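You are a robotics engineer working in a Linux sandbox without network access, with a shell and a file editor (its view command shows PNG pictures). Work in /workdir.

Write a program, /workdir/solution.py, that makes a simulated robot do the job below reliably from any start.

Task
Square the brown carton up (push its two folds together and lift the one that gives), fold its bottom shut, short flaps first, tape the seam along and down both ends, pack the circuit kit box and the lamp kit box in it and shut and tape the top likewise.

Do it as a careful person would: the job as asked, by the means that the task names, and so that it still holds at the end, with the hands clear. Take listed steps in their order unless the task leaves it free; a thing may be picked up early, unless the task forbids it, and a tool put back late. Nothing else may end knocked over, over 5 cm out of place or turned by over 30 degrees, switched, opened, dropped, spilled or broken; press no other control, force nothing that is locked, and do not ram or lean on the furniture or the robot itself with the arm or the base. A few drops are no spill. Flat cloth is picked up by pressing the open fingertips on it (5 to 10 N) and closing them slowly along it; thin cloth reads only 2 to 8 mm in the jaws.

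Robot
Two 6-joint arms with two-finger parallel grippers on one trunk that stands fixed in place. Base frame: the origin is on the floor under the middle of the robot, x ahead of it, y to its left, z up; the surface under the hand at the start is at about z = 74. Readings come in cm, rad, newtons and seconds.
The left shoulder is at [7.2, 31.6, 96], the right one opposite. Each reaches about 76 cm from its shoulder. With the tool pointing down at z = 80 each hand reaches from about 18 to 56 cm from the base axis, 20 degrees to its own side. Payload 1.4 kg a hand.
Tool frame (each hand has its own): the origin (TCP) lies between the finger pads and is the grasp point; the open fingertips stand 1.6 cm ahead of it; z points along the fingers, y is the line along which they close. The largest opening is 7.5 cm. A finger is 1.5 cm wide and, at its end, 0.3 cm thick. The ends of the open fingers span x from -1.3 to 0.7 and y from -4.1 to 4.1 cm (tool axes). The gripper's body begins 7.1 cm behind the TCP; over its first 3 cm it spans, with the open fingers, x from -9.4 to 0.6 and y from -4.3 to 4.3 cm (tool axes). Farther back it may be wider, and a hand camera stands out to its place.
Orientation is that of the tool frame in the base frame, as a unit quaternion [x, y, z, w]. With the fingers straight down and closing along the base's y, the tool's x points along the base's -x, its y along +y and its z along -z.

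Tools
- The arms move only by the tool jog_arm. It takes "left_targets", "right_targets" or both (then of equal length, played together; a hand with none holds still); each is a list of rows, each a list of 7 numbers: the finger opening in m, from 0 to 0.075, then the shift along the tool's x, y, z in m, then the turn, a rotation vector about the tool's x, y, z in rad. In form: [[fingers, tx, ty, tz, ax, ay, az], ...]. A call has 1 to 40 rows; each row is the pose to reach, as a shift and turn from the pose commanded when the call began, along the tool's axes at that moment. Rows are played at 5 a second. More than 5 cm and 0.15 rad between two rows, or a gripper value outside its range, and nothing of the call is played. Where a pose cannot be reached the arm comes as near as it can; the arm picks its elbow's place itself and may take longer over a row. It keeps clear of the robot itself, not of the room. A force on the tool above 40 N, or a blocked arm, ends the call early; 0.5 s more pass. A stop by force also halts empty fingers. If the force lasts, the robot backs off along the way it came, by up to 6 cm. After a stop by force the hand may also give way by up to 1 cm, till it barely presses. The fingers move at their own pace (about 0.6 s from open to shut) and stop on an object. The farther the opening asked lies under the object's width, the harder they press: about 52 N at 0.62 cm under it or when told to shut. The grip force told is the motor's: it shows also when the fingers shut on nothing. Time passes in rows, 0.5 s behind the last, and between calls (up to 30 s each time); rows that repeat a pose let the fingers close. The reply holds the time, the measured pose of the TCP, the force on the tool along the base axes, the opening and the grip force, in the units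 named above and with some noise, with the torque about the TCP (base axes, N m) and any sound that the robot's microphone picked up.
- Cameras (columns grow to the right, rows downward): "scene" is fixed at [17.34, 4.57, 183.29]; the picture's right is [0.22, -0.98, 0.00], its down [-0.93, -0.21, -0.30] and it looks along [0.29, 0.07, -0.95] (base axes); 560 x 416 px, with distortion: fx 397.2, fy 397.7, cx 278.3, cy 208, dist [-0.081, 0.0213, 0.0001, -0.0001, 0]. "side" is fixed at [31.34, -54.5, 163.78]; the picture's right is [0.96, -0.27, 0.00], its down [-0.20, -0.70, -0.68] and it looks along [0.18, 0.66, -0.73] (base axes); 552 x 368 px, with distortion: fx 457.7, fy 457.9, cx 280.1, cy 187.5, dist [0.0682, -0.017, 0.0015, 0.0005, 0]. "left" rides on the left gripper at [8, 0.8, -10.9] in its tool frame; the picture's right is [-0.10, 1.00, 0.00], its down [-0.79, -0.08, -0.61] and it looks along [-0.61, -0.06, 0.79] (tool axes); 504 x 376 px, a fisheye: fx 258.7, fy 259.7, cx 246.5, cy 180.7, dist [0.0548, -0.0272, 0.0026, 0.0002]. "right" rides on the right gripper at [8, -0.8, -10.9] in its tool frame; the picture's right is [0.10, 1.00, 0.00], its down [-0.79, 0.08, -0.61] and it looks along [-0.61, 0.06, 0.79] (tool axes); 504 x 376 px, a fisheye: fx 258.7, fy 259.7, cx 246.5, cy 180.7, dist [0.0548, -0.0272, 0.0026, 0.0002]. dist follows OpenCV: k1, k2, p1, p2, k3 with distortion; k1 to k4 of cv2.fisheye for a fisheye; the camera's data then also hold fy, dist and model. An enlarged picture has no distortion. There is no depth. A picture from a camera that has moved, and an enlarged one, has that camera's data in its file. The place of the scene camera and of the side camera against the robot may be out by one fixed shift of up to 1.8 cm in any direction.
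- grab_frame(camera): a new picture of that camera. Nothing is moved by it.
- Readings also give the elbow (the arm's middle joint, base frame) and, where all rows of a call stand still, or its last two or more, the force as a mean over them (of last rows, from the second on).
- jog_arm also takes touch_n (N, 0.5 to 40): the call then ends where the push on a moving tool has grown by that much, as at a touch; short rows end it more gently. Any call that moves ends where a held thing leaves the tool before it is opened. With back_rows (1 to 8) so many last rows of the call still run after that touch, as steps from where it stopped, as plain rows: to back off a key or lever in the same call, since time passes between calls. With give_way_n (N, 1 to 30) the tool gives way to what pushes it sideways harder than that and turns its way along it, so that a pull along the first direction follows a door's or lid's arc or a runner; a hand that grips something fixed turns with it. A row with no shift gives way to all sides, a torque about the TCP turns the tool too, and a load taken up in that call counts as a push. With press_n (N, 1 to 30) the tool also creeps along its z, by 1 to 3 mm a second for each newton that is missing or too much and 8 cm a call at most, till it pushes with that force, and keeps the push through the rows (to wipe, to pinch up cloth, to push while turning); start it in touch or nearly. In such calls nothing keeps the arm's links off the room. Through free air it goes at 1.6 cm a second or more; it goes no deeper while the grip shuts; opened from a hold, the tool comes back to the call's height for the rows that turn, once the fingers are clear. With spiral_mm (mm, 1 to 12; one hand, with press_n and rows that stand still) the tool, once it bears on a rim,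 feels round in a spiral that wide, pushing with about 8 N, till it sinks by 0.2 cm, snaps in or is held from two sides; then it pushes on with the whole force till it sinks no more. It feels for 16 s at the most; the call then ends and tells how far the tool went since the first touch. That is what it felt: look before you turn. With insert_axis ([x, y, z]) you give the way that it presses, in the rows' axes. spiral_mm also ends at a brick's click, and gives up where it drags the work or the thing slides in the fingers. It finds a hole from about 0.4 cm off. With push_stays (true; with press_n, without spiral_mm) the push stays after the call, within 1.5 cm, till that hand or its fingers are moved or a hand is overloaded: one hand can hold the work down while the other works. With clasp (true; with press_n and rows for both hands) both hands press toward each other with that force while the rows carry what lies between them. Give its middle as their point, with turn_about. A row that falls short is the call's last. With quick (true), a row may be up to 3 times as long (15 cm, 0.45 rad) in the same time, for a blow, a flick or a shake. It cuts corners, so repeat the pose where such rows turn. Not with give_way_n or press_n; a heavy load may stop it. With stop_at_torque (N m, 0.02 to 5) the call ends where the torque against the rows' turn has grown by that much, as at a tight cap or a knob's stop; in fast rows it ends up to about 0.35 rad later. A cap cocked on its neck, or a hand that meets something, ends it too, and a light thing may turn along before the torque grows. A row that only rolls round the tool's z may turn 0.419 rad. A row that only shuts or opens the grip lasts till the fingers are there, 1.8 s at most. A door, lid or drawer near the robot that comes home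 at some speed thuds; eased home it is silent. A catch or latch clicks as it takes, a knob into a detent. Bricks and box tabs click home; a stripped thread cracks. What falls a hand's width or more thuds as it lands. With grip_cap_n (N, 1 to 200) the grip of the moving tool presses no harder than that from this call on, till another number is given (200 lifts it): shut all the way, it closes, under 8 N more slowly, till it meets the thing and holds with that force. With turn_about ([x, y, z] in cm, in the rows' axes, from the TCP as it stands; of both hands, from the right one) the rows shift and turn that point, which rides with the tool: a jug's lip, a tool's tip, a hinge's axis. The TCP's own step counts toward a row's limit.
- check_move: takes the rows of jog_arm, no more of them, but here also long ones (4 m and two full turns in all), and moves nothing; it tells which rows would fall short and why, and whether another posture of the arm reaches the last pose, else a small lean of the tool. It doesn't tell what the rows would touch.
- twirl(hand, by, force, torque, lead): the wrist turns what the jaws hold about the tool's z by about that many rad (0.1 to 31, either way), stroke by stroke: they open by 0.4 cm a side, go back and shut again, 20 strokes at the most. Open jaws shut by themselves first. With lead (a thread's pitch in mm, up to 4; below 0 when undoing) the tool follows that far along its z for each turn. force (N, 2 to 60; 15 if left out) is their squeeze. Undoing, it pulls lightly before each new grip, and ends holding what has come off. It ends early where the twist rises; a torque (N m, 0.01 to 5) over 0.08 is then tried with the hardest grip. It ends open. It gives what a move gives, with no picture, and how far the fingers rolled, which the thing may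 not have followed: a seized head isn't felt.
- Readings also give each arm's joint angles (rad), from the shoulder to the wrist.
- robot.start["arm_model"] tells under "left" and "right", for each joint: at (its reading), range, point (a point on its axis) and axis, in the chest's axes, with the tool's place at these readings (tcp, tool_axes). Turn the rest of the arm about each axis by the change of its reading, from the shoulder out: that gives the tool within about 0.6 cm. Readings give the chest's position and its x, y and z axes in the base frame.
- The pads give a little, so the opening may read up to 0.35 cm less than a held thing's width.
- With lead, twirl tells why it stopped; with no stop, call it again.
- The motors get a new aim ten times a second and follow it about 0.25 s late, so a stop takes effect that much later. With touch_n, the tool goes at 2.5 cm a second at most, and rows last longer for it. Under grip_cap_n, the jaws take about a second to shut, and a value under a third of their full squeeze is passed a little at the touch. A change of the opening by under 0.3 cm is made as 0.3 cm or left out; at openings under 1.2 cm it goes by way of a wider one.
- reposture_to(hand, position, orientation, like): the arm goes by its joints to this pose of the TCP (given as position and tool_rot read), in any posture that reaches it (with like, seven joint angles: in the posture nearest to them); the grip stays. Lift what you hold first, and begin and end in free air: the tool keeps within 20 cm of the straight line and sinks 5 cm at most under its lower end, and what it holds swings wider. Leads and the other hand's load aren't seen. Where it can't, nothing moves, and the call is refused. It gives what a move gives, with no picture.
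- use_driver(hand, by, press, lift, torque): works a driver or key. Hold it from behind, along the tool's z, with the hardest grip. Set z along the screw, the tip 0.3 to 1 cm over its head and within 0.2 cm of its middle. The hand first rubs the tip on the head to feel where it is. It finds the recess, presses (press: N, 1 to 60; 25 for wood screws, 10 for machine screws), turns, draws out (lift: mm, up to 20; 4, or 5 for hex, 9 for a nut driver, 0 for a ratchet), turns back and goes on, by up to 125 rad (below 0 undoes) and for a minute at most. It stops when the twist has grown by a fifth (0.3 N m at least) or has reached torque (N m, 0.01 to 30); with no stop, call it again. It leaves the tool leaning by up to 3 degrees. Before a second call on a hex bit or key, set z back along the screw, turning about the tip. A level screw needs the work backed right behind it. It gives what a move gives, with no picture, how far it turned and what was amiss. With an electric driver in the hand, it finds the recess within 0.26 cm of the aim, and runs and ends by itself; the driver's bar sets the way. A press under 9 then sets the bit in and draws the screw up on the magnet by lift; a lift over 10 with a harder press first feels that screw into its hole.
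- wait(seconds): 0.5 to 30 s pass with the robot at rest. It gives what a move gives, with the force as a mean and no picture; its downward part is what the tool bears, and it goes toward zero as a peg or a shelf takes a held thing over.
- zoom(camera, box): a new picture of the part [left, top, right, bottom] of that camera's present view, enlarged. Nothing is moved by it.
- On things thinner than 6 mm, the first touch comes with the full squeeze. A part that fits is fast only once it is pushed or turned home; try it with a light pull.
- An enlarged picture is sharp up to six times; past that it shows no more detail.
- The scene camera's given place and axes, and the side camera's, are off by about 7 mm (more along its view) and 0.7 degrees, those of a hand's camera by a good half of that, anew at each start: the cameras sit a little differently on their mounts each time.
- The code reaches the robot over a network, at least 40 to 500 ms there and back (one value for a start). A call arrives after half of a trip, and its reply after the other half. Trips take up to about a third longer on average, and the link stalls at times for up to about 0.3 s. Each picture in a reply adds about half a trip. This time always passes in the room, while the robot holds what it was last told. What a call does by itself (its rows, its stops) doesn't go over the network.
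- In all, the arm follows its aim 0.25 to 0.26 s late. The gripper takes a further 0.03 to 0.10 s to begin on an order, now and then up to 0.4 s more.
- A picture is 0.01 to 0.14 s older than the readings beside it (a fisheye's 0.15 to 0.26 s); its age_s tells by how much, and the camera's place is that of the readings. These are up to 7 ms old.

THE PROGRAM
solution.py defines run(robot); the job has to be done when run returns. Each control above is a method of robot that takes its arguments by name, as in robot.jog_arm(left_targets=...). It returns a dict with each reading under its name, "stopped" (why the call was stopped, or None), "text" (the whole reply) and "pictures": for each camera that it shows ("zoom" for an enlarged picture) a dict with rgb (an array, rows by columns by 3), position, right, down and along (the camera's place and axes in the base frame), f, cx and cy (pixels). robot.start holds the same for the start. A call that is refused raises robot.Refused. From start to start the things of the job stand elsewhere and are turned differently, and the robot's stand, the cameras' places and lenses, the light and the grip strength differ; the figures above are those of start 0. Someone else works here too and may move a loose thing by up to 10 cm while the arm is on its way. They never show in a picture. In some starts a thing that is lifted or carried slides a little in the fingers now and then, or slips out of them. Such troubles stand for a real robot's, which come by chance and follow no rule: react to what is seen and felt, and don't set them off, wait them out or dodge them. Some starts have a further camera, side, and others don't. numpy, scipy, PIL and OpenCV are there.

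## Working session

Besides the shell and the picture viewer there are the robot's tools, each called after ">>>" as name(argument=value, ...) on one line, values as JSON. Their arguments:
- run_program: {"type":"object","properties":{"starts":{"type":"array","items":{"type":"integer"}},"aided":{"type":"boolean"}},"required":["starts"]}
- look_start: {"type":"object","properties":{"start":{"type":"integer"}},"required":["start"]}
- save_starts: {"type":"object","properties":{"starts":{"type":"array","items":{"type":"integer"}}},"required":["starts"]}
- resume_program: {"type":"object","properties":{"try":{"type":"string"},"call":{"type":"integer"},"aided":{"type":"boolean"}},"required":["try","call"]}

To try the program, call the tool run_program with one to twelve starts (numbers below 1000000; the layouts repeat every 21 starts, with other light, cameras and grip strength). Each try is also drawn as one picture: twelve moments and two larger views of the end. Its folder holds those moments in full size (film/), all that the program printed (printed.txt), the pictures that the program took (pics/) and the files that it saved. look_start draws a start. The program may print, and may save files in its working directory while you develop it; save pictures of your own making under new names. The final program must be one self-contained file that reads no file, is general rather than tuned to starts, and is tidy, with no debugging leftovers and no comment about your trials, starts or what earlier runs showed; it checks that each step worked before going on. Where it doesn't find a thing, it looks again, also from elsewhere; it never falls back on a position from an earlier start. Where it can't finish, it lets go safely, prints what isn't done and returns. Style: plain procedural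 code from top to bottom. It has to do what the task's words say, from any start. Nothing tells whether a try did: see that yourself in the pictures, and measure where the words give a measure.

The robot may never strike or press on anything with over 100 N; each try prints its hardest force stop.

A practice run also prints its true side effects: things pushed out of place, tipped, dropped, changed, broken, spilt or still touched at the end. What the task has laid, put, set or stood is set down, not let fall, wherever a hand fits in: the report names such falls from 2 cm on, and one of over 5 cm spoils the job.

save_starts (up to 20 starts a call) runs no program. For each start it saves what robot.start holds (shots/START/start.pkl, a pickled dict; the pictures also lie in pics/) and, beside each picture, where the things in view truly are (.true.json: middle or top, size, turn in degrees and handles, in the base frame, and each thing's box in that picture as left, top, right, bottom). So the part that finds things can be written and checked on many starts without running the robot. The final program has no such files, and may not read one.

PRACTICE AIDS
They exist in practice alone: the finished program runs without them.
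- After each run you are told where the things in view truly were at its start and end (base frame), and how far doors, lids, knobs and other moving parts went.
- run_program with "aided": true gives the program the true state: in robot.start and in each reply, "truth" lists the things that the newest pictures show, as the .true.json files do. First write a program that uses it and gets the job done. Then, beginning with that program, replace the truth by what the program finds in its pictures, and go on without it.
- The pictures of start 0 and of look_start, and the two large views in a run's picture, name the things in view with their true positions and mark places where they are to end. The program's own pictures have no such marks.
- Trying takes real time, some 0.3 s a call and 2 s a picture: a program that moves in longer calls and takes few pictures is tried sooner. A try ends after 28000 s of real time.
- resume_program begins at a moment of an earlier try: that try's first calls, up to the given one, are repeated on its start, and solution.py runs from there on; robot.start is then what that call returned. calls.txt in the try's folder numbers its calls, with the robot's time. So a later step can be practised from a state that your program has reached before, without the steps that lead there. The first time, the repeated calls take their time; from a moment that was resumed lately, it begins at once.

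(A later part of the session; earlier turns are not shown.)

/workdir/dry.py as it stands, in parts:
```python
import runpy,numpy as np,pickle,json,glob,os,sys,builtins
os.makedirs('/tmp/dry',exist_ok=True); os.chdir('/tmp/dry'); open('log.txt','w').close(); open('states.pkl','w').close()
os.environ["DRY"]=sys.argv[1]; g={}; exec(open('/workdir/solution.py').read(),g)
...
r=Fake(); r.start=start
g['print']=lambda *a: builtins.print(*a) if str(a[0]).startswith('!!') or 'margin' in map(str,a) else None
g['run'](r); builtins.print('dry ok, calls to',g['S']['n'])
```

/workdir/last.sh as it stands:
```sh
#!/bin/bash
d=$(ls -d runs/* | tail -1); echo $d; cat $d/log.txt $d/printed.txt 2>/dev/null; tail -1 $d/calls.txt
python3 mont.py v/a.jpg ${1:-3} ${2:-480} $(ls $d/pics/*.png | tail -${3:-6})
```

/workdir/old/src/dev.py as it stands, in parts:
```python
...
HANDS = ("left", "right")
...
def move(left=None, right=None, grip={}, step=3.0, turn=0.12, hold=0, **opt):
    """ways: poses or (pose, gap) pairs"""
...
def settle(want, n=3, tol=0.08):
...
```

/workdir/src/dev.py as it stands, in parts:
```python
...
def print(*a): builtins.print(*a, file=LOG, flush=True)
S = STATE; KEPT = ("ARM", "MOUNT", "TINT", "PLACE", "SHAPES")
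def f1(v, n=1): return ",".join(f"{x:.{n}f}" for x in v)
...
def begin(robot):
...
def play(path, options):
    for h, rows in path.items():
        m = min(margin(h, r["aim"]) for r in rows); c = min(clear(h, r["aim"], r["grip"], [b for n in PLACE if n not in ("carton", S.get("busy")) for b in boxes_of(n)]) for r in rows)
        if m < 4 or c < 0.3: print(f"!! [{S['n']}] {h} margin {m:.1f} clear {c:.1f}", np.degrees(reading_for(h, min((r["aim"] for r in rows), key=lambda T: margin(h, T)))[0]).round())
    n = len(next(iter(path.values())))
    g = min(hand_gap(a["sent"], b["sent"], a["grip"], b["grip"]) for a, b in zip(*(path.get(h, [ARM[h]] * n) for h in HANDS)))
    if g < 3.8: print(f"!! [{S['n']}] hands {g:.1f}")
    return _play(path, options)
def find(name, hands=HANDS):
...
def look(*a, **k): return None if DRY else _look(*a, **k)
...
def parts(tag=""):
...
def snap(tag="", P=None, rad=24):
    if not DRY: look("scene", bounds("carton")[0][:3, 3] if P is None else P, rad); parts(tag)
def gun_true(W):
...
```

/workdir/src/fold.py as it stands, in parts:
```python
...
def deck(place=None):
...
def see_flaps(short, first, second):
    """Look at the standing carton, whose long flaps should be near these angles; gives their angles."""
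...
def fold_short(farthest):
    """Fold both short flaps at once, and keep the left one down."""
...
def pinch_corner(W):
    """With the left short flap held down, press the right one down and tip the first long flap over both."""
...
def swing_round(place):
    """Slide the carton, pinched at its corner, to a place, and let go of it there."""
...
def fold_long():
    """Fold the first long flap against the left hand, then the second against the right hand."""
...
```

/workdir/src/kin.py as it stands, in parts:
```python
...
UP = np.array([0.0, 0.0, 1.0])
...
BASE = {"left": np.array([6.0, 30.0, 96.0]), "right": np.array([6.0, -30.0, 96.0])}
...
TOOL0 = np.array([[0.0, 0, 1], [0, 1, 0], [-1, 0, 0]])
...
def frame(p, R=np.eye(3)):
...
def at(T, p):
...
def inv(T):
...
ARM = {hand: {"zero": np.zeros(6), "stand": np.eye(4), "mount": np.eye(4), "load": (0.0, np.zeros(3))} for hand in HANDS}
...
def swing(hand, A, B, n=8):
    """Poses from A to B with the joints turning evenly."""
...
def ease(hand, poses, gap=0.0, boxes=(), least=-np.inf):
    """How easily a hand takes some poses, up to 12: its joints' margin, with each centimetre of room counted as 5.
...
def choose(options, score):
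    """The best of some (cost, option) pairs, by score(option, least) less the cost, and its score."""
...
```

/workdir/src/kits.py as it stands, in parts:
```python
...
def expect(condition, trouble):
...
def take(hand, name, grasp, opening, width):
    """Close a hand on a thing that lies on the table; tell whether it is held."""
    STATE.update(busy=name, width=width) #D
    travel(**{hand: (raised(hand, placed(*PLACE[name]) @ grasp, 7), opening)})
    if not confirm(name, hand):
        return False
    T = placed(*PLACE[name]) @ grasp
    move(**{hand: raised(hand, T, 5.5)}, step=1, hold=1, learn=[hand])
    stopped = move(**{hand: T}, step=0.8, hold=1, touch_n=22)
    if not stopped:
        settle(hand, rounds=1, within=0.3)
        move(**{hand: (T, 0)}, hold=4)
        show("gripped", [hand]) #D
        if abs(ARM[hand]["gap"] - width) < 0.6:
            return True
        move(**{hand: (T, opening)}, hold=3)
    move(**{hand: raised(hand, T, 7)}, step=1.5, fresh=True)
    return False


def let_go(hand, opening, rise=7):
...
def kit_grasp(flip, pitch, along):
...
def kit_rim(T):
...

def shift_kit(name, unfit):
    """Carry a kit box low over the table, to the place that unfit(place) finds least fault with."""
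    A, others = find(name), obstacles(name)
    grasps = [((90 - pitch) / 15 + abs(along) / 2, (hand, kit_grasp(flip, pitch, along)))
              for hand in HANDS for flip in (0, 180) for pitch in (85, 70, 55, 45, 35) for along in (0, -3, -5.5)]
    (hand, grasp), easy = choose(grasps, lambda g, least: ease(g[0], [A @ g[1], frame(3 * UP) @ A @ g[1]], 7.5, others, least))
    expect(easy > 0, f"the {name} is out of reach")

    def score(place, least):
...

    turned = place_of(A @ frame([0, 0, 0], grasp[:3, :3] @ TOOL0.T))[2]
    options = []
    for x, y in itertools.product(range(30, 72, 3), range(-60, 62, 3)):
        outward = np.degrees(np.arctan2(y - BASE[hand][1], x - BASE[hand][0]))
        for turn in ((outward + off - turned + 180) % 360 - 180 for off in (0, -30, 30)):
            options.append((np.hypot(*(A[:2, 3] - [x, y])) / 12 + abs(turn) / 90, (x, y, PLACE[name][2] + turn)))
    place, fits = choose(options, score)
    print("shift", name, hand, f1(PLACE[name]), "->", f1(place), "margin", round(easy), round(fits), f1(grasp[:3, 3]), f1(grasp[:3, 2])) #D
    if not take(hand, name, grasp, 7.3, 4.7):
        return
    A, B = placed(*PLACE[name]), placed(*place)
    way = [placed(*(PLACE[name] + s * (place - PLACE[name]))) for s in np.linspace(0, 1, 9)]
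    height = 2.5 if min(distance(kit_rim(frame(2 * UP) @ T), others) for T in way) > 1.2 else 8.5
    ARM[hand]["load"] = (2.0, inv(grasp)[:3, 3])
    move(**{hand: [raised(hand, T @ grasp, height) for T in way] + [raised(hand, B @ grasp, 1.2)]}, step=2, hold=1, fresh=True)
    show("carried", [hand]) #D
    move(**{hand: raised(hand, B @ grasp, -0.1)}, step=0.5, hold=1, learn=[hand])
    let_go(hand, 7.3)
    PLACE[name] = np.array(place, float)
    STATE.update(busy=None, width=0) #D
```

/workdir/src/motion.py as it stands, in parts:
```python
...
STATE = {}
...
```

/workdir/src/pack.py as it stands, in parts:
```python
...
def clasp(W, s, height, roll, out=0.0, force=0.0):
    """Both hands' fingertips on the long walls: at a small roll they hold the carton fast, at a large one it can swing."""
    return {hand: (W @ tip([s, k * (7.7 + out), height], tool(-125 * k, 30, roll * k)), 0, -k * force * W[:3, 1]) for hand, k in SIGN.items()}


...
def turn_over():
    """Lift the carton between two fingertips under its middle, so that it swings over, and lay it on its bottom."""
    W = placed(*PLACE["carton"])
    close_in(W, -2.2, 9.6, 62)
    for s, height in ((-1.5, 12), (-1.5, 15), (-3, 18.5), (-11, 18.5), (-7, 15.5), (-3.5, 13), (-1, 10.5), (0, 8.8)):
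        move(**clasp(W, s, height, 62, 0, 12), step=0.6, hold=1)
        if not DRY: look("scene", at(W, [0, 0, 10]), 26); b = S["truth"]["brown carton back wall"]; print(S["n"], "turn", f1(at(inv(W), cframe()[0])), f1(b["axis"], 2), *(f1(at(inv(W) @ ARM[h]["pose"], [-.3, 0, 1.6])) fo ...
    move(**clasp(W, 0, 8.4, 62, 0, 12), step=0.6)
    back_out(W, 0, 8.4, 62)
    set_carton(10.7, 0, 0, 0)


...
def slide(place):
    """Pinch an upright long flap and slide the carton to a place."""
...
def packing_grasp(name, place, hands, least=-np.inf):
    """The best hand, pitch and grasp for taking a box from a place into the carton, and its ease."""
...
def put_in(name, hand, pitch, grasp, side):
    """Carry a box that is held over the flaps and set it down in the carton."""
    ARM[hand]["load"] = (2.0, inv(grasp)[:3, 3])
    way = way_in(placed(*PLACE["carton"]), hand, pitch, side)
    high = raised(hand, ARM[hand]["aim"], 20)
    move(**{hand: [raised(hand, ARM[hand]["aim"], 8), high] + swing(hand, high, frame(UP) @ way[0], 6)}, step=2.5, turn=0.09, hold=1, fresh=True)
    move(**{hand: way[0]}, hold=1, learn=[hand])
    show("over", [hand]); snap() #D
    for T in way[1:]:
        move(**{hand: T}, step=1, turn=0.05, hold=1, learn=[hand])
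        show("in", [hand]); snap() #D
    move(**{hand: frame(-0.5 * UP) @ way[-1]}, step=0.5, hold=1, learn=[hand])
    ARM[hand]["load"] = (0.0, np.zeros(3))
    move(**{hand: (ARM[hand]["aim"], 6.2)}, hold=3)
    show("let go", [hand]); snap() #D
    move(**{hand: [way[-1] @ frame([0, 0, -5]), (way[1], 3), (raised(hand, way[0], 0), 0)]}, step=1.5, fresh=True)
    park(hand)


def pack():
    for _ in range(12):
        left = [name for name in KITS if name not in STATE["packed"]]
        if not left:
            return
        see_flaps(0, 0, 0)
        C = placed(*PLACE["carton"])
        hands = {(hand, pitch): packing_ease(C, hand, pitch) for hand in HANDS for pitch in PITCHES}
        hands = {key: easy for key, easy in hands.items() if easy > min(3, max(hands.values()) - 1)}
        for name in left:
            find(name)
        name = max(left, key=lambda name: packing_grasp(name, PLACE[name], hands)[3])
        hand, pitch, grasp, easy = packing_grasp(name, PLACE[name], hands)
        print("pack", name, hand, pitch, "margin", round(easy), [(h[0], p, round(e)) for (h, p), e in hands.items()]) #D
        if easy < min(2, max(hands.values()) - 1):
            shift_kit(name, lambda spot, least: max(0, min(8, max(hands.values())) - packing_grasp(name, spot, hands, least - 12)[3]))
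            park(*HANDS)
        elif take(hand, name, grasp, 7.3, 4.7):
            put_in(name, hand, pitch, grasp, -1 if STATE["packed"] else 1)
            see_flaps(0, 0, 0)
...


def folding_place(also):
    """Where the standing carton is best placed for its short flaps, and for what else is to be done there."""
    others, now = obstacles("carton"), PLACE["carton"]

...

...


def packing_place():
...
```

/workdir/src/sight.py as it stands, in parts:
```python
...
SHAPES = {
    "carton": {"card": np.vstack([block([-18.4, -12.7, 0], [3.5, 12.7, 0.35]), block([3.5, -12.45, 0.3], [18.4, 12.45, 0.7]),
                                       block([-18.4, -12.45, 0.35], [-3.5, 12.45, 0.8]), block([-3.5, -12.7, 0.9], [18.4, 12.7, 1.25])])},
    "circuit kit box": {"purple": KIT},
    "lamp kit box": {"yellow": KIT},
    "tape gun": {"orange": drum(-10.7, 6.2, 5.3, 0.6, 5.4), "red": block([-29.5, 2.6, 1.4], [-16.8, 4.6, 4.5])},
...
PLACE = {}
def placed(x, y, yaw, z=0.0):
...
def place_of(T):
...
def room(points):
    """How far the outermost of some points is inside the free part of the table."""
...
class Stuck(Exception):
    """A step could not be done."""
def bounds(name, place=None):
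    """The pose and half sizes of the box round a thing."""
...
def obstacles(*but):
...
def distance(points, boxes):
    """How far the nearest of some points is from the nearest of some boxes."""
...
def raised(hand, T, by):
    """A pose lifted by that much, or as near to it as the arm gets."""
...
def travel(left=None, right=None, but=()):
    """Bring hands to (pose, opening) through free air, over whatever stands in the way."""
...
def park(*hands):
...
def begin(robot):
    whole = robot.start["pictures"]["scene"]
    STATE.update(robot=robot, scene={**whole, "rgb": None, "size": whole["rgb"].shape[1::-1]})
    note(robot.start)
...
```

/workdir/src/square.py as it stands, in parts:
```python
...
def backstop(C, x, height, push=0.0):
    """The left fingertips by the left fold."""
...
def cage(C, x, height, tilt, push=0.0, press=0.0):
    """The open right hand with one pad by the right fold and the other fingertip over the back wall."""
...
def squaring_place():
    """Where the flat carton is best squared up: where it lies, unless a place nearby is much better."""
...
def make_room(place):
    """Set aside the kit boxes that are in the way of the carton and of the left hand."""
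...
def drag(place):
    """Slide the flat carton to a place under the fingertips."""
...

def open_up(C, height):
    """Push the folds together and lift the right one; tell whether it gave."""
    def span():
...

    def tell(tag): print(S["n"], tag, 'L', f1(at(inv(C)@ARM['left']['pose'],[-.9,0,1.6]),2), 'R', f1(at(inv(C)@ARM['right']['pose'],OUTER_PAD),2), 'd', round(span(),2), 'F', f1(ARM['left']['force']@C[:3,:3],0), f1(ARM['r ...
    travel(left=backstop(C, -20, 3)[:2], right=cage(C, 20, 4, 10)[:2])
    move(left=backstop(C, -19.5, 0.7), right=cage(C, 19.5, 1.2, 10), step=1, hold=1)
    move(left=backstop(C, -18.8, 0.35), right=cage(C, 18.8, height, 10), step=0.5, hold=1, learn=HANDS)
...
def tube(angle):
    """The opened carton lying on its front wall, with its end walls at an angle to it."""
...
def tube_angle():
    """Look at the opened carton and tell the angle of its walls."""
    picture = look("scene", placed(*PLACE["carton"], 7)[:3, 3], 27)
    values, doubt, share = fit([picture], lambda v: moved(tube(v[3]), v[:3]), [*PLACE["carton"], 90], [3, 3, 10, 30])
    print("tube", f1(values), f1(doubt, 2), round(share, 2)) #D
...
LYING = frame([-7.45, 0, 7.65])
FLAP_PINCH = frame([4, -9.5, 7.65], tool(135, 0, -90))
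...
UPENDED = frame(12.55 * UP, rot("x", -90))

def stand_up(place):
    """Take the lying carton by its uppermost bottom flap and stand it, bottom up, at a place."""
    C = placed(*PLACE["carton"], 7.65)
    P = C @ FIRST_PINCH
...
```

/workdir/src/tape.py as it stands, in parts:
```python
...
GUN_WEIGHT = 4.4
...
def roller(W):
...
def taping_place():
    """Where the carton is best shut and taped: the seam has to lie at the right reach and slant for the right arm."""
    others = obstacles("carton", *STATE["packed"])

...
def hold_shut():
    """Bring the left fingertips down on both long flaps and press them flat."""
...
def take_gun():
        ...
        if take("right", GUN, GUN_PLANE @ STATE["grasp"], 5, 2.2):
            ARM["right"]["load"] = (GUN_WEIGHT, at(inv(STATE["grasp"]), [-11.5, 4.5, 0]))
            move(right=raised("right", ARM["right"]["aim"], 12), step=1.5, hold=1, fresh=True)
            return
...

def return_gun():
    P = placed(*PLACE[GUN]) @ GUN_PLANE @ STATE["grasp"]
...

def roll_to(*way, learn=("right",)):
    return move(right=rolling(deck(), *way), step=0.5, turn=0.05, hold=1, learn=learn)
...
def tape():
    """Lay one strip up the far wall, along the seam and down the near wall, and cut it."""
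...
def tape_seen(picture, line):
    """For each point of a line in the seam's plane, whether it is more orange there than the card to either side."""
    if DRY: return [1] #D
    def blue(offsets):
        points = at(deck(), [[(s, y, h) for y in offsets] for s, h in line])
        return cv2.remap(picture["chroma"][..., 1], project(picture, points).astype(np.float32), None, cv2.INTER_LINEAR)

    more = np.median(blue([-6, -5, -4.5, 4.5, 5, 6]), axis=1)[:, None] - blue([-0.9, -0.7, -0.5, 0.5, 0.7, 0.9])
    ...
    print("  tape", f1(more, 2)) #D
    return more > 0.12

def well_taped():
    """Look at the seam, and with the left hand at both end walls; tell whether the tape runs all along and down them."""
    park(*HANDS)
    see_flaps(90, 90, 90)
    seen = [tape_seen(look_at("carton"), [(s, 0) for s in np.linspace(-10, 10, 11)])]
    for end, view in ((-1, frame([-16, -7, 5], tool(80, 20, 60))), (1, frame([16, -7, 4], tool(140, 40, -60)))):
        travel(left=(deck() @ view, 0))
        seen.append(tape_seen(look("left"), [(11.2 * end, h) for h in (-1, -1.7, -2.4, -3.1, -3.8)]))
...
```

>>> resume_program(try="080_start2", call=373, aided=true)

```text
start 2: the program ran to its end; ended at 731 s after 77 calls; force stops 0; side effects: none; picture: runs/082_start2/film.png
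truly, at the start (base frame, cm): brown carton middle [48.0, 4.7, 74.2], turned -104.0 degrees; circuit kit box middle [49.1, 32.3, 77.2], turned 18.0 degrees; brown carton inside top [43.6, 5.8, 81.8], turned -104.0 degrees; lamp kit box middle [45.8, 46.6, 77.2], turned -130.0 degrees; red tape gun middle [54.0, -29.7, 76.9], turned 16.0 degrees; brown carton right bottom flap middle [35.2, -11.1, 74.4], turned to -0.0 degrees (shut 90.0, open 0.0); brown carton right wall middle [43.4, -13.2, 74.4], turned to 2.0 degrees (shut 90.0, open 0.0); brown carton back bottom flap middle [35.7, -7.6, 75.1], turned to 0.0 degrees (shut 90.0, open 0.0); brown carton back wall middle [44.3, -9.8, 75.1], turned to 178.0 degrees (shut 90.0, open 0.0); brown carton back top flap middle [52.9, -12.0, 75.1], turned to 0.0 degrees (shut 90.0, open 0.0); scrap tray middle [56.5, -63.0, 75.5], turned -90.0 degrees
truly, at the end (base frame, cm): brown carton middle [39.8, -3.2, 79.2], turned 14.0 degrees; circuit kit box middle [41.8, -15.8, 78.0], turned -166.0 degrees; lamp kit box middle [40.6, -8.4, 78.0], turned 16.0 degrees; brown carton left top flap middle [34.6, -12.3, 83.9], turned to 90.0 degrees (shut 90.0, open 0.0); brown carton left wall middle [30.9, -13.3, 79.2], turned to 89.3 degrees (shut 90.0, open 0.0); brown carton back wall middle [43.7, -18.0, 79.2], turned to 90.7 degrees (shut 90.0, open 0.0); brown carton back top flap middle [42.8, -14.3, 84.3], turned to 90.0 degrees (shut 90.0, open 0.0); scrap tray middle [56.5, -63.0, 75.5], turned -90.0 degrees; red tape gun middle [54.4, -29.4, 76.9], turned 15.0 degrees
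truly, parts that move: brown carton right bottom flap turns from 90 (shut) to 0 (open) degrees: -0 at the start, -0 to 89.8 on the way, 89.7 at the end; brown carton right wall turns from 90 (shut) to 0 (open) degrees: 2 at the start, 2 to 89.4 on the way, 89.3 at the end; brown carton back bottom flap turns from 90 (shut) to 0 (open) degrees: 0 at the start, 0 to 90.1 on the way, 90 at the end; brown carton back wall turns from 90 (shut) to 0 (open) degrees: 178 at the start, 90.6 to 178 on the way, 90.7 at the end; brown carton back top flap turns from 90 (shut) to 0 (open) degrees: 0 at the start, 0 to 90.3 on the way, 90 at the end; brown carton left top flap turns from 90 (shut) to 0 (open) degrees: 0 at the start, 0 to 98.7 on the way, 90 at the end; brown carton left wall turns from 90 (shut) to 0 (open) degrees: 89.4 at the start, 89.3 to 89.4 on the way, 89.3 at the end; brown carton right top flap turns from 90 (shut) to 0 (open) degrees: 0 at the start, 0 to 98.8 on the way, 90 at the end
```

```bash
cd /workdir && ./last.sh 3 500 3 | cut -c1-150 | grep -v track
```

```text
runs/082_start2
[377] ready roller true -13.2,-0.3,-3.5 l17 read -13.5,-0.2,-4.0 l17 F11,-2,-7 dc-0.1,0.2 z79.2 y14 
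[377]  L 38.4,-11.4,84.9 e-0.1,0.2,-1.4/1 F2,-2,24 g4.8 
[379] press 4.0 roller true -12.7,-0.2,-4.1 l18 read -12.4,-0.0,-4.5 l17 F-5,0,-5 dc-0.1,0.2 z79.2 y14 rip
[381] up roller true -12.7,0.0,-3.0 l19 read -11.9,-0.2,-3.4 l17 F-9,-1,-8 dc-0.1,0.2 z79.2 y14 
[383] up roller true -12.7,0.0,-1.6 l21 read -11.8,-0.0,-2.1 l19 F-17,1,-4 dc-0.1,0.2 z79.2 y14 rip
[385] up roller true -11.3,-1.2,0.8 l23 read -10.8,-1.1,0.1 l21 F-11,1,2 dc-0.1,0.2 z79.2 y14 rip
[388] high roller true -11.6,-0.2,2.7 l24 read -11.6,-0.1,2.3 l23 F-6,1,-4 dc-0.2,0.2 z79.2 y14 
[391] over roller true -10.2,-0.2,2.9 l28 read -10.4,0.2,2.5 l27 F-8,2,-2 dc-0.2,0.2 z79.2 y14 
[393] land roller true -9.1,0.8,0.8 l27 read -9.1,1.1,0.3 l26 F-4,2,5 dc-0.2,0.2 z79.2 y14 rip
[396] press roller true -9.1,0.5,0.9 l31 read -9.1,0.6,0.3 l30 F-5,2,3 dc-0.2,0.2 z79.2 y14 
[401] top roller true -2.8,-0.3,0.9 l37 read -2.6,-0.2,0.3 l36 F-5,1,3 dc-0.1,0.2 z79.2 y14 rip, rip
[404] top roller true 1.9,-0.5,0.9 l43 read 2.2,-0.2,0.3 l42 F-4,2,4 dc-0.1,0.2 z79.2 y14 rip, rip, rip
[407] top roller true 6.5,-0.1,1.0 l47 read 6.7,0.3,0.3 l45 F-3,0,2 dc-0.1,0.2 z79.2 y14 rip, rip
[411] held roller true 6.7,-0.1,0.9 l47 read 6.8,0.3,0.3 l45 F-3,1,2 dc-0.1,0.2 z79.2 y14 
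[411]  L 45.1,-8.6,84.4 e-0.6,0.7,-1.4/3 F-2,6,23 g0.0 
[413] edge roller true 10.0,-0.3,0.9 l49 read 10.1,0.1,0.4 l48 F-3,0,2 dc-0.1,0.2 z79.2 y14 rip, rip
[418] corner roller true 13.4,-1.2,2.3 l54 read 13.1,-0.6,1.7 l53 F0,1,-7 dc-0.0,0.2 z79.2 y14 
[421] corner roller true 12.8,-0.7,-1.7 l56 read 12.8,-0.2,-2.4 l55 F1,-1,-2 dc-0.0,0.2 z79.2 y14 
[423] press -4.0 roller true 12.5,-0.5,-2.1 l54 read 12.3,0.1,-2.5 l54 F3,2,-2 dc-0.0,0.2 z79.2 y14 
[425] press -7.0 roller true 12.5,-0.6,-2.0 l55 read 12.1,0.4,-2.4 l54 F3,2,-2 dc-0.0,0.2 z79.2 y14 rip
[427] down roller true 12.5,-1.0,-3.3 l53 read 12.0,-0.1,-3.6 l53 F6,1,-0 dc-0.0,0.2 z79.2 y14 rip
[429] down roller true 12.4,-0.8,-4.7 l50 read 12.1,-0.1,-5.0 l50 F8,-1,-2 dc-0.0,0.2 z79.2 y14 rip
[431] tilt roller true 12.6,-0.9,-5.0 l44 read 12.0,-0.3,-5.1 l45 F8,-2,-7 dc-0.0,0.2 z79.2 y14 
[432] heard snap
[433] tilt roller true 12.7,-1.1,-4.7 l39 read 12.0,-0.2,-4.8 l40 F8,-4,-8 dc-0.2,0.2 z79.2 y14 snap
flaps 43.0,-10.9,-166.4,90.0,90.0 0.09,0.07,0.57,10.00,10.00 0.98
[444]  c 43.1,-11.0,79.2 y14 t90 wall - 89 b(lrfb) 90 - - - t(lrfb) 90 - - 90
  tape 0.50,0.51,0.54,0.53,0.53,0.54,0.54,0.54,0.53,0.51,0.52
  tape 0.41,0.36,0.39,0.40,0.38
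  tape 0.54,0.52,0.49,0.51,0.50
True
450 731.2 s jog_arm
```

View /workdir/v/a.jpg

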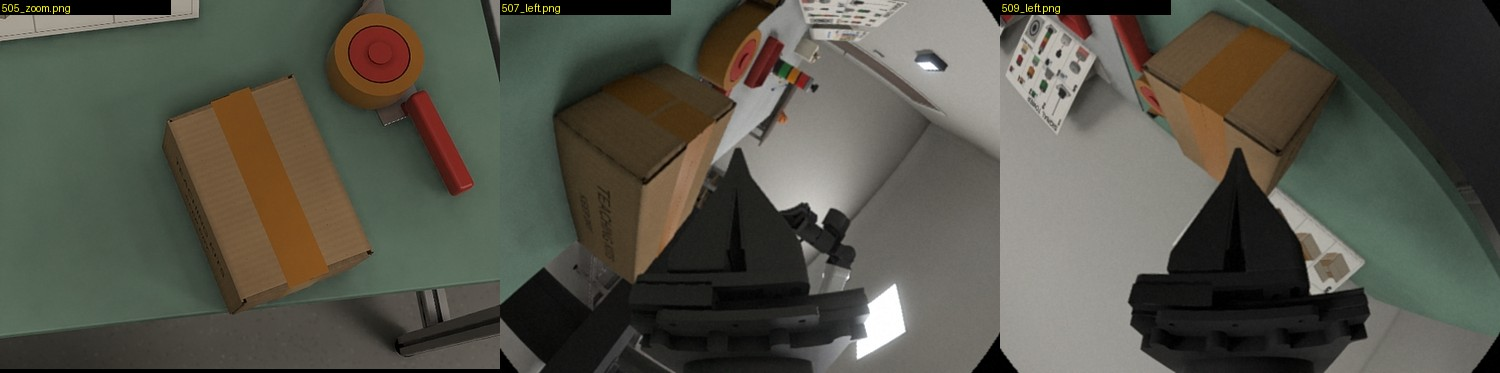

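```bash
cd /workdir
python3 - <<'P'
def sub(f,*pairs):
    s=open(f).read()
    for a,b in pairs:
        assert s.count(a)==1,(f,a,s.count(a)); s=s.replace(a,b)
    open(f,'w').write(s)
sub('src/tape.py',("return more > 0.12","return more > 0.18"),
('''            ARM["right"]["load"] = (GUN_WEIGHT, at(inv(STATE["grasp"]), [-11.5, 4.5, 0]))
''','''            ARM["right"]["load"] = (GUN_WEIGHT, at(inv(STATE["grasp"]), [-11.5, 4.5, 0]))
'''))
s=open('src/tape.py').read()
a=s.index("def return_gun"); b=s.index("def roll_to")
s=s[:a]+s[b:]; open('src/tape.py','w').write(s)
sub('src/kits.py',('''        if abs(ARM[hand]["gap"] - width) < 0.6:
            return True''','''        if abs(ARM[hand]["gap"] - width) < 0.6:
            ARM[hand]["held"] = (name, grasp, opening)
            return True'''),
('''    ARM[hand]["load"] = (0.0, np.zeros(3))
    move(**{hand: T})
    move(**{hand: (T, opening)}, hold=3)
    move(**{hand: raised(hand, T, rise)}, step=1.5, fresh=True)
''','''    ARM[hand].update(load=(0.0, np.zeros(3)), held=None)
    move(**{hand: T})
    move(**{hand: (T, opening)}, hold=3)
    move(**{hand: raised(hand, T, rise)}, step=1.5, fresh=True)
    STATE.update(busy=None, width=0) #D


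def put_back(hand):
    """Set down what a hand holds where it was taken from."""
    name, grasp, opening = ARM[hand]["held"]
    P = placed(*PLACE[name]) @ grasp
    move(**{hand: swing(hand, ARM[hand]["aim"], raised(hand, P, 14)) + [frame(2.5 * UP) @ P]}, hold=1, fresh=True)
    settle(hand, rounds=2)
    move(**{hand: frame(-0.2 * UP) @ P}, step=0.5, hold=1)
    let_go(hand, opening, 12)
'''),
('''    PLACE[name] = np.array(place, float)
    STATE.update(busy=None, width=0) #D
''','''    PLACE[name] = np.array(place, float)
'''))
# shift_kit: try each hand, keep the better relay
s=open('src/kits.py').read()
a=s.index("def shift_kit"); b=s.index("    print(\"shift\"")
s=s[:a]+'''def relay(name, hand, unfit):
    """The best grasp and new place by which one hand can set a kit box down elsewhere, and how good they are."""
    A, others = placed(*PLACE[name]), obstacles(name)
    grasps = [((90 - pitch) / 15 + abs(along) / 2, kit_grasp(flip, pitch, along))
              for flip in (0, 180) for pitch in (85, 70, 55, 45, 35) for along in (0, -3, -5.5)]
    grasp, easy = choose(grasps, lambda g, least: ease(hand, [A @ g, frame(3 * UP) @ A @ g], 7.5, others, least))
    if easy < 0:
        return -np.inf, hand, grasp, None

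    def score(place, least):
        B = placed(*place)
        fits = min(5 * room(kit_rim(B)), 3 * distance(kit_rim(B), others) - 3)
        if fits > max(least, 0):
            fits = min(fits, ease(hand, [B @ grasp], 7.5, others, max(least, 0)))
        return fits - unfit(place, least) if fits > max(least, 0) else -np.inf

    turned = place_of(A @ frame([0, 0, 0], grasp[:3, :3] @ TOOL0.T))[2]
    options = []
    for x, y in itertools.product(range(30, 72, 3), range(-60, 62, 3)):
        outward = np.degrees(np.arctan2(y - BASE[hand][1], x - BASE[hand][0]))
        for turn in ((outward + off - turned + 180) % 360 - 180 for off in (0, -30, 30)):
            options.append((np.hypot(*(A[:2, 3] - [x, y])) / 8 + abs(turn) / 90, (x, y, PLACE[name][2] + turn)))
    place, fits = choose(options, score)
    return fits + min(easy, 6), hand, grasp, place


def shift_kit(name, unfit):
    """Carry a kit box low over the table, to the place that unfit(place) finds least fault with."""
    find(name)
    fits, hand, grasp, place = max((relay(name, hand, unfit) for hand in HANDS), key=lambda plan: plan[0])
    expect(place is not None, f"the {name} cannot be moved")
    others = obstacles(name)
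'''+s[b:].replace('round(easy), round(fits)','round(fits)')
s=s.replace("    PLACE[name] = np.array(place, float)\n","    PLACE[name] = np.array(place, float)\n    park(hand)\n")
open('src/kits.py','w').write(s)

sub('src/pack.py',('''    ARM[hand]["load"] = (0.0, np.zeros(3))
''','''    ARM[hand].update(load=(0.0, np.zeros(3)), held=None)
    STATE.update(busy=None, width=0) #D
'''),("            park(*HANDS)\n",""),
('''        if not DRY: look("scene", at(W, [0, 0, 10]), 26); b =''','''        if S.get("truth") and not DRY: b ='''),
("0, -k * force * W[:3, 1])","0, force * (0.07 * UP - k * W[:3, 1]))"),
("packing_grasp(name, spot, hands, least - 12)[3]","packing_grasp(name, spot, hands)[3]"))

sub('src/square.py',('''def open_up(C, height):
    """Push the folds together and lift the right one; tell whether it gave."""''','''def open_up(C, height):
    """Push the folds together, lift the right one, and press the walls on beyond upright so that they stay square."""'''),
('''    travel(left=backstop(C, -20, 3)[:2], right=cage(C, 20, 4, 10)[:2])
''',''),
("def stand_up(place):\n    \"\"\"Take the lying carton by its uppermost bottom flap and stand it, bottom up, at a place.\"\"\"\n",
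 "def stand_up():\n    \"\"\"Take the lying carton by its uppermost bottom flap and stand it bottom up.\"\"\"\n    STATE[\"top\"] = 17.8\n    place = folding_place(lambda place, least: ease(\"right\", [frame(z * UP) @ placed(*place) @ UPENDED @ FLAP_PINCH @ frame([0, 0, back]) for z, back in ((2, 0), (0, -9))], 3, [], least))\n"),
('''    picture = look("scene", placed(*PLACE["carton"], 7)[:3, 3], 27)
''','''    if DRY: return 86 #D
    picture = look("scene", placed(*PLACE["carton"], 7)[:3, 3], 27)
'''))
sub('src/sight.py',('''STATE.update(robot=robot, scene=''','''STATE.update(robot=robot, packed=[], scene='''))
sub('src/tape.py',('obstacles("carton", *STATE["packed"])','obstacles("carton")'))
sub('src/dev.py',('''    if not DRY: look("scene", bounds("carton")[0][:3, 3] if P is None else P, rad); parts(tag)''','''    if DRY: return
    if PICS: look("scene", bounds("carton")[0][:3, 3] if P is None else P, rad)
    parts(tag)'''),
('''    if DRY: return
    W = deck(); look("scene", at(W, [0, 0, 3]), 26)
    if cam: look2''','''    if DRY: return
    W = deck()
    if PICS: look("scene", at(W, [0, 0, 3]), 26)
    if "red tape gun" not in S.get("truth", {}): print(f"[{S['n']}] {tag} {f1(roller(W))}", S["heard"][S.get("told", 0):]); S["told"] = len(S["heard"]); return
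    if cam and PICS: look2'''),
("S = STATE;","PICS = False; S = STATE;"))
P
cat > src/steps.py <<'P'


# ---------------------------------------------------------------- the job

def unmoved():
    """Look whether the carton is still where it was."""
    before = PLACE["carton"]
    find("carton")
    return (np.abs(PLACE["carton"] - before) < [1, 1, 4]).all()


def square_up():
    flat = SHAPES["carton"]
    for height in (0.9, 0.9, 0.7, 1.1, 0.8, 1.0):
        SHAPES["carton"] = flat
        find("carton")
        place = squaring_place()
        make_room(place)
        if not unmoved():
            continue
        if np.abs(place - PLACE["carton"]).max() > 1:
            drag(place)
            find("carton")
        C = placed(*PLACE["carton"])
        travel(left=backstop(C, -20, 3)[:2], right=cage(C, 20, 4, 10)[:2])
        if not unmoved():
            continue
        C = placed(*PLACE["carton"])
        open_up(C, height)
        PLACE["carton"], SHAPES["carton"] = place_of(C @ LYING), tube(90)
        park("right")
        angle = tube_angle()
        if angle is not None and abs(angle - 90) < 20:
            return
        PLACE["carton"] = place_of(C)
    raise Stuck("the carton did not open")


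def fold_shut(farthest):
    see_flaps(0, 0, 0)
    fold_short(farthest)
    pinch_corner(deck())
    swing_round(taping_place() - [0, 0.5, 2])
    see_flaps(70, 27, 0)
    fold_long()
    expect(min(see_flaps(70, 46, 46)) > 25, "the long flaps did not fold")


def tape_shut():
    for _ in range(3):
        hold_shut()
        see_flaps(90, 90, 90)
        take_gun()
        tape()
        put_back("right")
        if well_taped():
            return
    raise Stuck("the tape does not run all along the seam and down both ends")


def fill():
    turn_over()
    see_flaps(0, 0, 0)
    park("left")
    slide(packing_place())
    park("right")
    pack()


def stand_clear():
    """Set down whatever is held, let go of the carton and take the hands away."""
    for hand, arm in ARM.items():
        if arm.get("held"):
            move(**{hand: raised(hand, arm["aim"], 10)}, step=1, fresh=True)
            put_back(hand)
        elif arm["grip"] < 2:
            move(**{hand: (arm["aim"], 2)}, hold=2)
    park(*HANDS)


def run(robot):
    steps = [("find the things", calibrate), ("square the carton up", square_up), ("stand it bottom up", stand_up),
             ("fold the bottom shut", lambda: fold_shut(135)), ("tape the bottom", tape_shut), ("pack the kit boxes", fill),
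             ("fold the top shut", lambda: fold_shut(118)), ("tape the top", tape_shut)]
    begin(robot)
    steps = steps[S.get("step", 0):] #D
    try:
        while steps:
            S["step"] = 8 - len(steps); print(f"==== [{S['n']}] {steps[0][0]}") #D
            steps[0][1]()
            steps.pop(0)
    except (Stuck, robot.Refused) as trouble:
        print(f"Stopped: {trouble}. Not done: {', '.join(name for name, _ in steps)}.")
        builtins.print(f"Stopped: {trouble}. Not done: {', '.join(name for name, _ in steps)}.") #D
        stand_clear()
P
: > none.py
time ./mk.sh none.py
```

```text
square at 46.2,-2.5,-104.0 -> 48.0,0.0,-85.0 margin 12
shift circuit kit box left 49.1,32.4,18.0 -> 54.0,39.0,40.6 margin 18 0.0,0.0,3.9 0.1,0.0,-1.0
fold at 42.0,6.0,-95.0 margin 12.0
!! [43] right margin 1.6 clear 22.8 [ 21.  45.  27.  82.  39. -55.]
tape at 42.2,-10.8,-176.0,54.0 margin 12.0
gun pitch 57 margin 10.4
!! [124] left margin -0.4 clear 11.6 [-20.  58.  41.  49. -67. 118.]
!! [125] left margin -0.4 clear 8.1 [-20.  58.  41.  49. -67. 118.]
fold at 40.0,-4.0,-95.0 margin 12.0
slide (-1, 60) margin 12
pack circuit kit box left 78 margin 12 [('l', 88, 6), ('l', 78, 12), ('l', 68, 12), ('r', 88, 12), ('r', 78, 12), ('r', 68, 12)]
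!! [153] left margin 1.2 clear 7.8 [ 12.  60.  25.  82.   6. -28.]
pack lamp kit box left 78 margin 12 [('l', 88, 6), ('l', 78, 12), ('l', 68, 12), ('r', 88, 12), ('r', 78, 12), ('r', 68, 12)]
tape at 43.1,-10.3,-168.0,54.0 margin 8.5
gun pitch 57 margin 6.8
dry ok, calls to 261
real	0m9.961s
user	0m9.772s
sys	0m0.186s
```

```bash
cd /workdir && sed -i 's/travel(left=(deck() @ view, 0))/travel(left=(raised("left", deck() @ view, 1), 0))/; s/frame(\[-16, -7, 5\]/frame([-16, -7, 4]/; s/frame(\[16, -7, 4\]/frame([16, -7, 3]/' src/tape.py && sed -i 's/if m < 4 or c < 0.3:/if m < 1 or c < 0.3:/; s/if g < 3.8:/if g < 3.1:/' src/dev.py && NODRY=1 ./mk.sh none.py; cat > all.sh <<'P'
#!/bin/bash
export OMP_NUM_THREADS=1
one() { python3 dry.py $1 2>&1 | python3 -c "
import sys,re
o=[]
for l in sys.stdin:
    l=l.strip(); l=re.sub(r'\.\d+(?=[, ]|$)','',l) if not l.startswith('!!') else l
    l=re.sub(r'\[\(.*','',l).replace(' margin ',' m').replace(' kit box','').replace('square at','sq').replace('tape at','T').replace('fold at','F').replace('gun pitch','g').replace('dry ok, calls to','ok')
    o.append(l[:70])
print('== $1',' | '.join(o)[:${W:-900}])"; }
export -f one
printf '%s\n' ${@:-$(seq 0 20)} | xargs -P2 -I{} bash -c 'one {}'
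P
sed -i "s#os.makedirs('/tmp/dry',exist_ok=True); os.chdir('/tmp/dry')#d='/tmp/dry'+sys.argv[1]; os.makedirs(d,exist_ok=True); os.chdir(d)#; s#if str(a\[0\]).startswith('!!')#if str(a[0]).startswith(('!!','Stopped'))#" dry.py; time ./all.sh
```

```text
== 0 sq 45,1,-85 -> 48,3,-85 m12 | F 43,4,-95 m10 | T 44,-9,-176,66 m8 | g 57 m10 | F 44,0,-95 m12 | slide (-1, 60) m12 | pack lamp left 68 m12  | pack circuit left 68 m-21  | shift circuit left 64,25,-12 -> 57,24,-6 m18 0,0,3 0,0,-0 | pack circuit left 68 m12  | T 43,-13,-172,54 m6 | g 54 m6 | ok 260
== 1 sq 53,-16,-59 -> 56,-12,-75 m12 | shift circuit left 51,13,169 -> 48,36,188 m18 0,0,3 -0,0,-1 | !! [11] right m-5.1 clear 2.5 [-13.  84.  14.  83.  42.   1.] | !! [12] right m-5.1 clear -0.0 [-13.  87.  14.  78.  42.   1.] | !! [13] right m-5.1 clear -0.7 [-13.  89.  14.  76.  42.   1.] | !! [14] right m-3.5 clear -0.7 [-13.  89.  15.  73.  42.   3.] | !! row too long 15 right 5.4 0.18 | !! [15] right m12.6 clear -0.6 [-12.  72.  50.  50.  42.  11.] | F 43,0,-95 m12 | T 42,-10,-176,54 m12 | g 57 m10 | F 40,-4,-95 m12 | slide (-1, 60) m12 | pack circuit left 78 m12  | pack lamp left 78 m12  | T 43,-10,-168,54 m8 | g 57 m6 | ok 261
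== 2 sq 46,-2,-104 -> 48,0,-85 m12 | shift circuit left 49,32,18 -> 54,39,40 m18 0,0,3 0,0,-1 | F 42,6,-95 m12 | T 42,-10,-176,54 m12 | g 57 m10 | F 40,-4,-95 m12 | slide (-1, 60) m12 | pack circuit left 78 m12  | pack lamp left 78 m12  | T 43,-10,-168,54 m8 | g 57 m6 | ok 261
== 3 sq 47,2,-90 -> 47,2,-90 m8 | shift lamp left 50,35,173 -> 51,42,164 m16 5,-0,3 -0,0,-1 | shift circuit left 49,28,2 -> 48,54,-0 m18 0,0,3 0,0,-1 | F 42,6,-95 m12 | T 42,-10,-176,54 m12 | g 57 m10 | F 40,-4,-95 m12 | slide (-1, 60) m12 | pack circuit left 78 m12  | pack lamp left 78 m12  | T 43,-10,-168,54 m8 | g 57 m6 | ok 263
== 4 sq 47,-7,-116 -> 47,-7,-116 m7 | shift circuit left 52,20,-151 -> 39,21,-165 m18 0,0,3 -0,0,-1 | F 43,0,-95 m12 | T 42,-10,-176,54 m12 | g 57 m10 | F 40,-4,-95 m12 | slide (-1, 60) m12 | pack circuit left 78 m12  | pack lamp left 68 m12  | T 43,-10,-168,54 m8 | g 57 m6 | ok 253
== 5 sq 47,-7,-100 -> 50,-6,-95 m12 | shift circuit left 50,19,28 -> 39,27,24 m18 0,0,3 0,0,-1 | F 43,2,-95 m12 | T 42,-10,-176,54 m12 | g 57 m10 | F 40,-4,-95 m12 | slide (-1, 60) m12 | pack circuit left 78 m12  | pack lamp left 68 m-5  | shift lamp left 59,35,144 -> 57,36,156 m18 0,0,3 -0,0,-0 | pack lamp left 68 m12  | T 43,-10,-168,54 m8 | g 57 m6 | ok 270
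== 7 sq 52,-3,-90 -> 52,-3,-90 m12 | shift circuit left 60,20,-3 -> 48,54,29 m18 0,0,3 0,0,-0 | F 44,0,-95 m9 | T 45,-15,-184,60 m10 | g 51 m11 | F 44,0,-95 m12 | slide (-1, 60) m12 | pack circuit left 78 m12  | pack lamp left 78 m12  | T 44,-12,-172,54 m8 | g 60 m7 | ok 253
== 6 sq 52,7,-90 -> 48,3,-85 m12 | shift circuit left 57,31,-2 -> 51,60,3 m18 0,0,3 0,0,-0 | F 44,0,-95 m9 | T 44,-6,-176,60 m8 | g 63 m6 | F 44,2,-95 m12 | slide (-1, 60) m12 | pack lamp left 78 m12  | pack circuit left 68 m0  | shift circuit left 51,60,3 -> 48,60,5 m18 0,0,3 0,0,-0 | pack circuit left 68 m12  | T 44,-9,-168,48 m6 | g 60 m7 | ok 271
== 8 sq 54,12,-24 -> 46,6,-75 m4 | shift circuit left 43,34,-5 -> 54,33,-26 m14 -5,0,3 0,0,-1 | !! [11] left m-19.9 clear 7.3 [ -35.   23.  142.  -12.   34. -137.] | !! [11] right m-92.1 clear 2.2 [20. 87. 14. 80. 42. -2.] | !! [12] left m-19.9 clear 4.8 [ -35.   25.  142.  -15.   34. -137.] | !! [12] right m-92.0 clear 4.8 [20. 88. 14. 79. 42. -2.] | !! [13] left m-19.9 clear 4.1 [ -35.   29.  142.  -19.   34. -137.] | !! [13] right m-91.8 clear 4.1 [20. 89. 14. 78. 42. -2.] | !! [14] left m-17.8 clear 4.1 [ -34.   31.  144.  -23.   33. -135.] | !! [14] right m-86.7 clear 4.0 [20. 90. 14. 76. 42. -0.] | !! [15] right m-23.6 clear -0.7 [16. 90. 14. 63. 41. 19.] | !! row too long 16 right 9.8 0.27 | !! [16] right m36.1 clear -0.7 [15. 61. 75. 20. 36. 37.] | !! [17] right m59.3 clear -0.2 [ 15.  44. 113. -10.  28.  53.] | !! [18] right m59.3 clear 0.2 [ 15.  43. 113.  -9.  28.  53.] | F 40,10,-
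== 9 sq 42,-8,-90 -> 50,-6,-95 m12 | shift circuit left 49,18,165 -> 48,51,176 m18 0,0,3 -0,0,-1 | F 43,2,-95 m12 | T 42,-10,-176,54 m12 | g 57 m10 | F 38,-6,-95 m12 | slide (-1, 60) m12 | pack circuit left 78 m12  | pack lamp left 78 m12  | T 43,-10,-168,54 m8 | g 57 m6 | ok 261
== 10 sq 50,-4,-82 -> 50,-4,-82 m9 | F 44,0,-95 m9 | T 44,-16,-184,54 m12 | g 57 m10 | F 44,0,-95 m12 | slide (-1, 60) m12 | pack lamp left 78 m12  | pack circuit left 68 m-20  | shift circuit left 64,23,174 -> 57,24,173 m18 0,0,3 -0,0,-0 | pack circuit left 68 m12  | T 44,-12,-172,54 m8 | g 60 m7 | ok 253
== 11 sq 53,0,-87 -> 48,0,-95 m8 | !! [2] right m58.9 clear -0.0 [  8.  41. 111.  -8.  25.  59.] | !! [3] right m58.9 clear -0.7 [  8.  44. 111. -11.  25.  59.] | !! [4] right m54.6 clear -0.8 [  9.  41. 120. -18.  23.  62.] | !! [5] right m46.7 clear -0.7 [ 10.  38. 128. -24.  21.  65.] | !! [6] right m39.3 clear -0.6 [ 11.  36. 135. -30.  19.  68.] | !! [7] right m39.1 clear 0.0 [ 11.  31. 135. -25.  19.  68.] | F 42,6,-95 m12 | T 40,-8,-172,54 m12 | g 57 m10 | F 38,-6,-95 m12 | slide (-1, 60) m12 | pack circuit left 78 m12  | pack lamp left 78 m12  | T 43,-10,-168,54 m8 | g 57 m6 | ok 252
== 12 sq 48,2,-106 -> 48,0,-105 m7 | shift circuit left 46,26,0 -> 36,57,12 m18 0,0,3 0,0,-1 | F 42,6,-95 m12 | T 40,-8,-172,54 m12 | g 57 m10 | F 38,-6,-95 m12 | slide (-1, 60) m12 | pack circuit left 78 m12  | pack lamp left 78 m12  | T 43,-10,-168,54 m8 | g 57 m6 | ok 261
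== 13 sq 47,-3,-90 -> 47,-3,-90 m8 | shift circuit left 49,23,2 -> 39,48,28 m18 -5,0,3 0,0,-1 | F 43,2,-95 m12 | T 42,-10,-176,54 m12 | g 57 m10 | F 40,-4,-95 m12 | slide (-1, 60) m12 | pack circuit left 78 m12  | pack lamp left 78 m12  | T 43,-10,-168,54 m8 | g 57 m6 | ok 254
== 14 sq 49,-23,-114 -> 54,-15,-105 m12 | shift circuit left 65,0,-42 -> 30,-21,-94 m11 -3,0,3 0,0,-0 | !! [12] right m33.7 clear -0.1 [-26.  28. 141. -21.  29.  51.] | !! [13] right m33.8 clear -0.7 [-26.  31. 141. -24.  29.  51.] | !! [14] right m34.3 clear -0.7 [-25.  32. 140. -25.  29.  52.] | !! [15] right m37.9 clear -0.7 [-19.  34. 137. -24.  28.  54.] | F 44,-14,-105 m5 | !! [44] left m0.9 clear 19.1 [-36.  56.  23.  82. -30.  56.] | !! [51] left m-7.2 clear 18.9 [-29.  56.  14.  95. -32.  64.] | T 46,-15,-184,66 m8 | !! [55] left m-7.2 clear 12.9 [-29.  56.  14.  95. -32.  64.] | g 63 m8 | F 46,-16,-95 m12 | slide (-1, 60) m12 | pack circuit right 68 m6  | pack lamp right 88 m-142  | shift lamp left 78,13,-180 -> 30,-30,-248 m14 5,-0,3 -0,0,-0 | pack lamp right 88 m12  | T 44,-12,-172,60 m7 | g 60 m7 | ok 272
== 16 sq 44,-23,-117 -> 58,-15,-95 m12 | Stopped: the lamp cannot be moved. Not done: square the carton up, sta | Stopped: the lamp cannot be moved. Not done: square the carton up, sta | ok 4
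== 15 sq 48,1,-94 -> 48,1,-94 m11 | shift circuit left 54,28,2 -> 60,36,36 m17 0,0,3 0,0,-0 | F 44,0,-95 m9 | T 44,-12,-180,54 m9 | g 51 m11 | F 45,2,-95 m12 | slide (-1, 60) m12 | pack lamp left 78 m12  | pack circuit left 68 m-5  | shift circuit left 60,36,36 -> 57,36,36 m18 0,0,3 0,0,-0 | pack circuit left 68 m12  | T 44,-12,-172,54 m7 | g 60 m7 | ok 263
== 18 sq 43,11,-123 -> 42,3,-115 m3 | shift circuit left 41,37,-15 -> 42,42,-11 m18 -3,0,3 0,0,-1 | !! [11] right m-9.3 clear 2.8 [ 57.  26. 137. -16. -28. 127.] | !! [12] right m-9.3 clear 1.5 [ 57.  28. 137. -18. -28. 127.] | !! [13] right m-9.3 clear 1.2 [ 57.  32. 137. -23. -28. 127.] | !! [14] right m-8.3 clear 1.3 [ 56.  33. 138. -25. -28. 126.] | !! [15] right m-0.5 clear 1.6 [ 51.  31. 147. -35. -23. 118.] | F 41,8,-95 m12 | T 37,-3,-164,54 m12 | g 57 m10 | F 38,-4,-95 m12 | slide (-1, 60) m12 | pack circuit left 78 m12  | pack lamp left 78 m12  | T 40,-5,-160,54 m7 | g 57 m5 | !! [225] left m37.7 clear -0.3 [-66.  25. 103.  24.  50. -56.] | ok 261
== 17 sq 48,-9,-110 -> 50,-6,-105 m12 | shift circuit left 51,17,-10 -> 48,39,42 m18 0,0,3 0,0,-1 | F 44,0,-95 m9 | T 44,-16,-184,54 m10 | g 57 m10 | F 44,0,-95 m12 | slide (-1, 60) m12 | pack circuit left 78 m12  | pack lamp left 68 m-7  | shift lamp left 61,29,146 -> 57,30,150 m18 0,0,3 -0,0,-0 | pack lamp left 68 m12  | T 44,-12,-172,54 m8 | g 60 m7 | ok 270
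== 19 sq 49,-8,-91 -> 50,-3,-95 m12 | shift lamp left 46,32,-36 -> 51,36,-22 m18 0,0,3 0,0,-1 | shift circuit left 52,17,-11 -> 54,48,-9 m18 0,0,3 0,0,-0 | F 43,2,-95 m12 | T 42,-10,-176,54 m12 | g 57 m10 | F 40,-4,-95 m12 | slide (-1, 60) m12 | pack circuit left 68 m12  | pack lamp left 78 m12  | T 43,-10,-168,54 m8 | g 57 m6 | ok 271
== 20 sq 50,1,-98 -> 50,3,-75 m12 | shift circuit left 59,29,12 -> 60,33,3 m18 0,0,3 0,0,-0 | !! [16] right m56.6 clear -0.0 [ 10.  48. 103.  -1.  31.  48.] | !! [17] right m56.6 clear -0.0 [ 10.  48. 103.  -1.  31.  48.] | F 43,4,-95 m10 | T 44,-9,-176,66 m8 | g 57 m10 | F 44,0,-95 m12 | slide (-1, 60) m12 | pack lamp left 78 m12  | pack circuit left 68 m1  | shift circuit left 60,33,3 -> 57,33,3 m18 0,0,3 0,0,-0 | pack circuit left 68 m12  | T 44,-12,-172,54 m8 | g 60 m7 | ok 272
real	1m45.510s
user	3m21.755s
sys	0m3.065s
```

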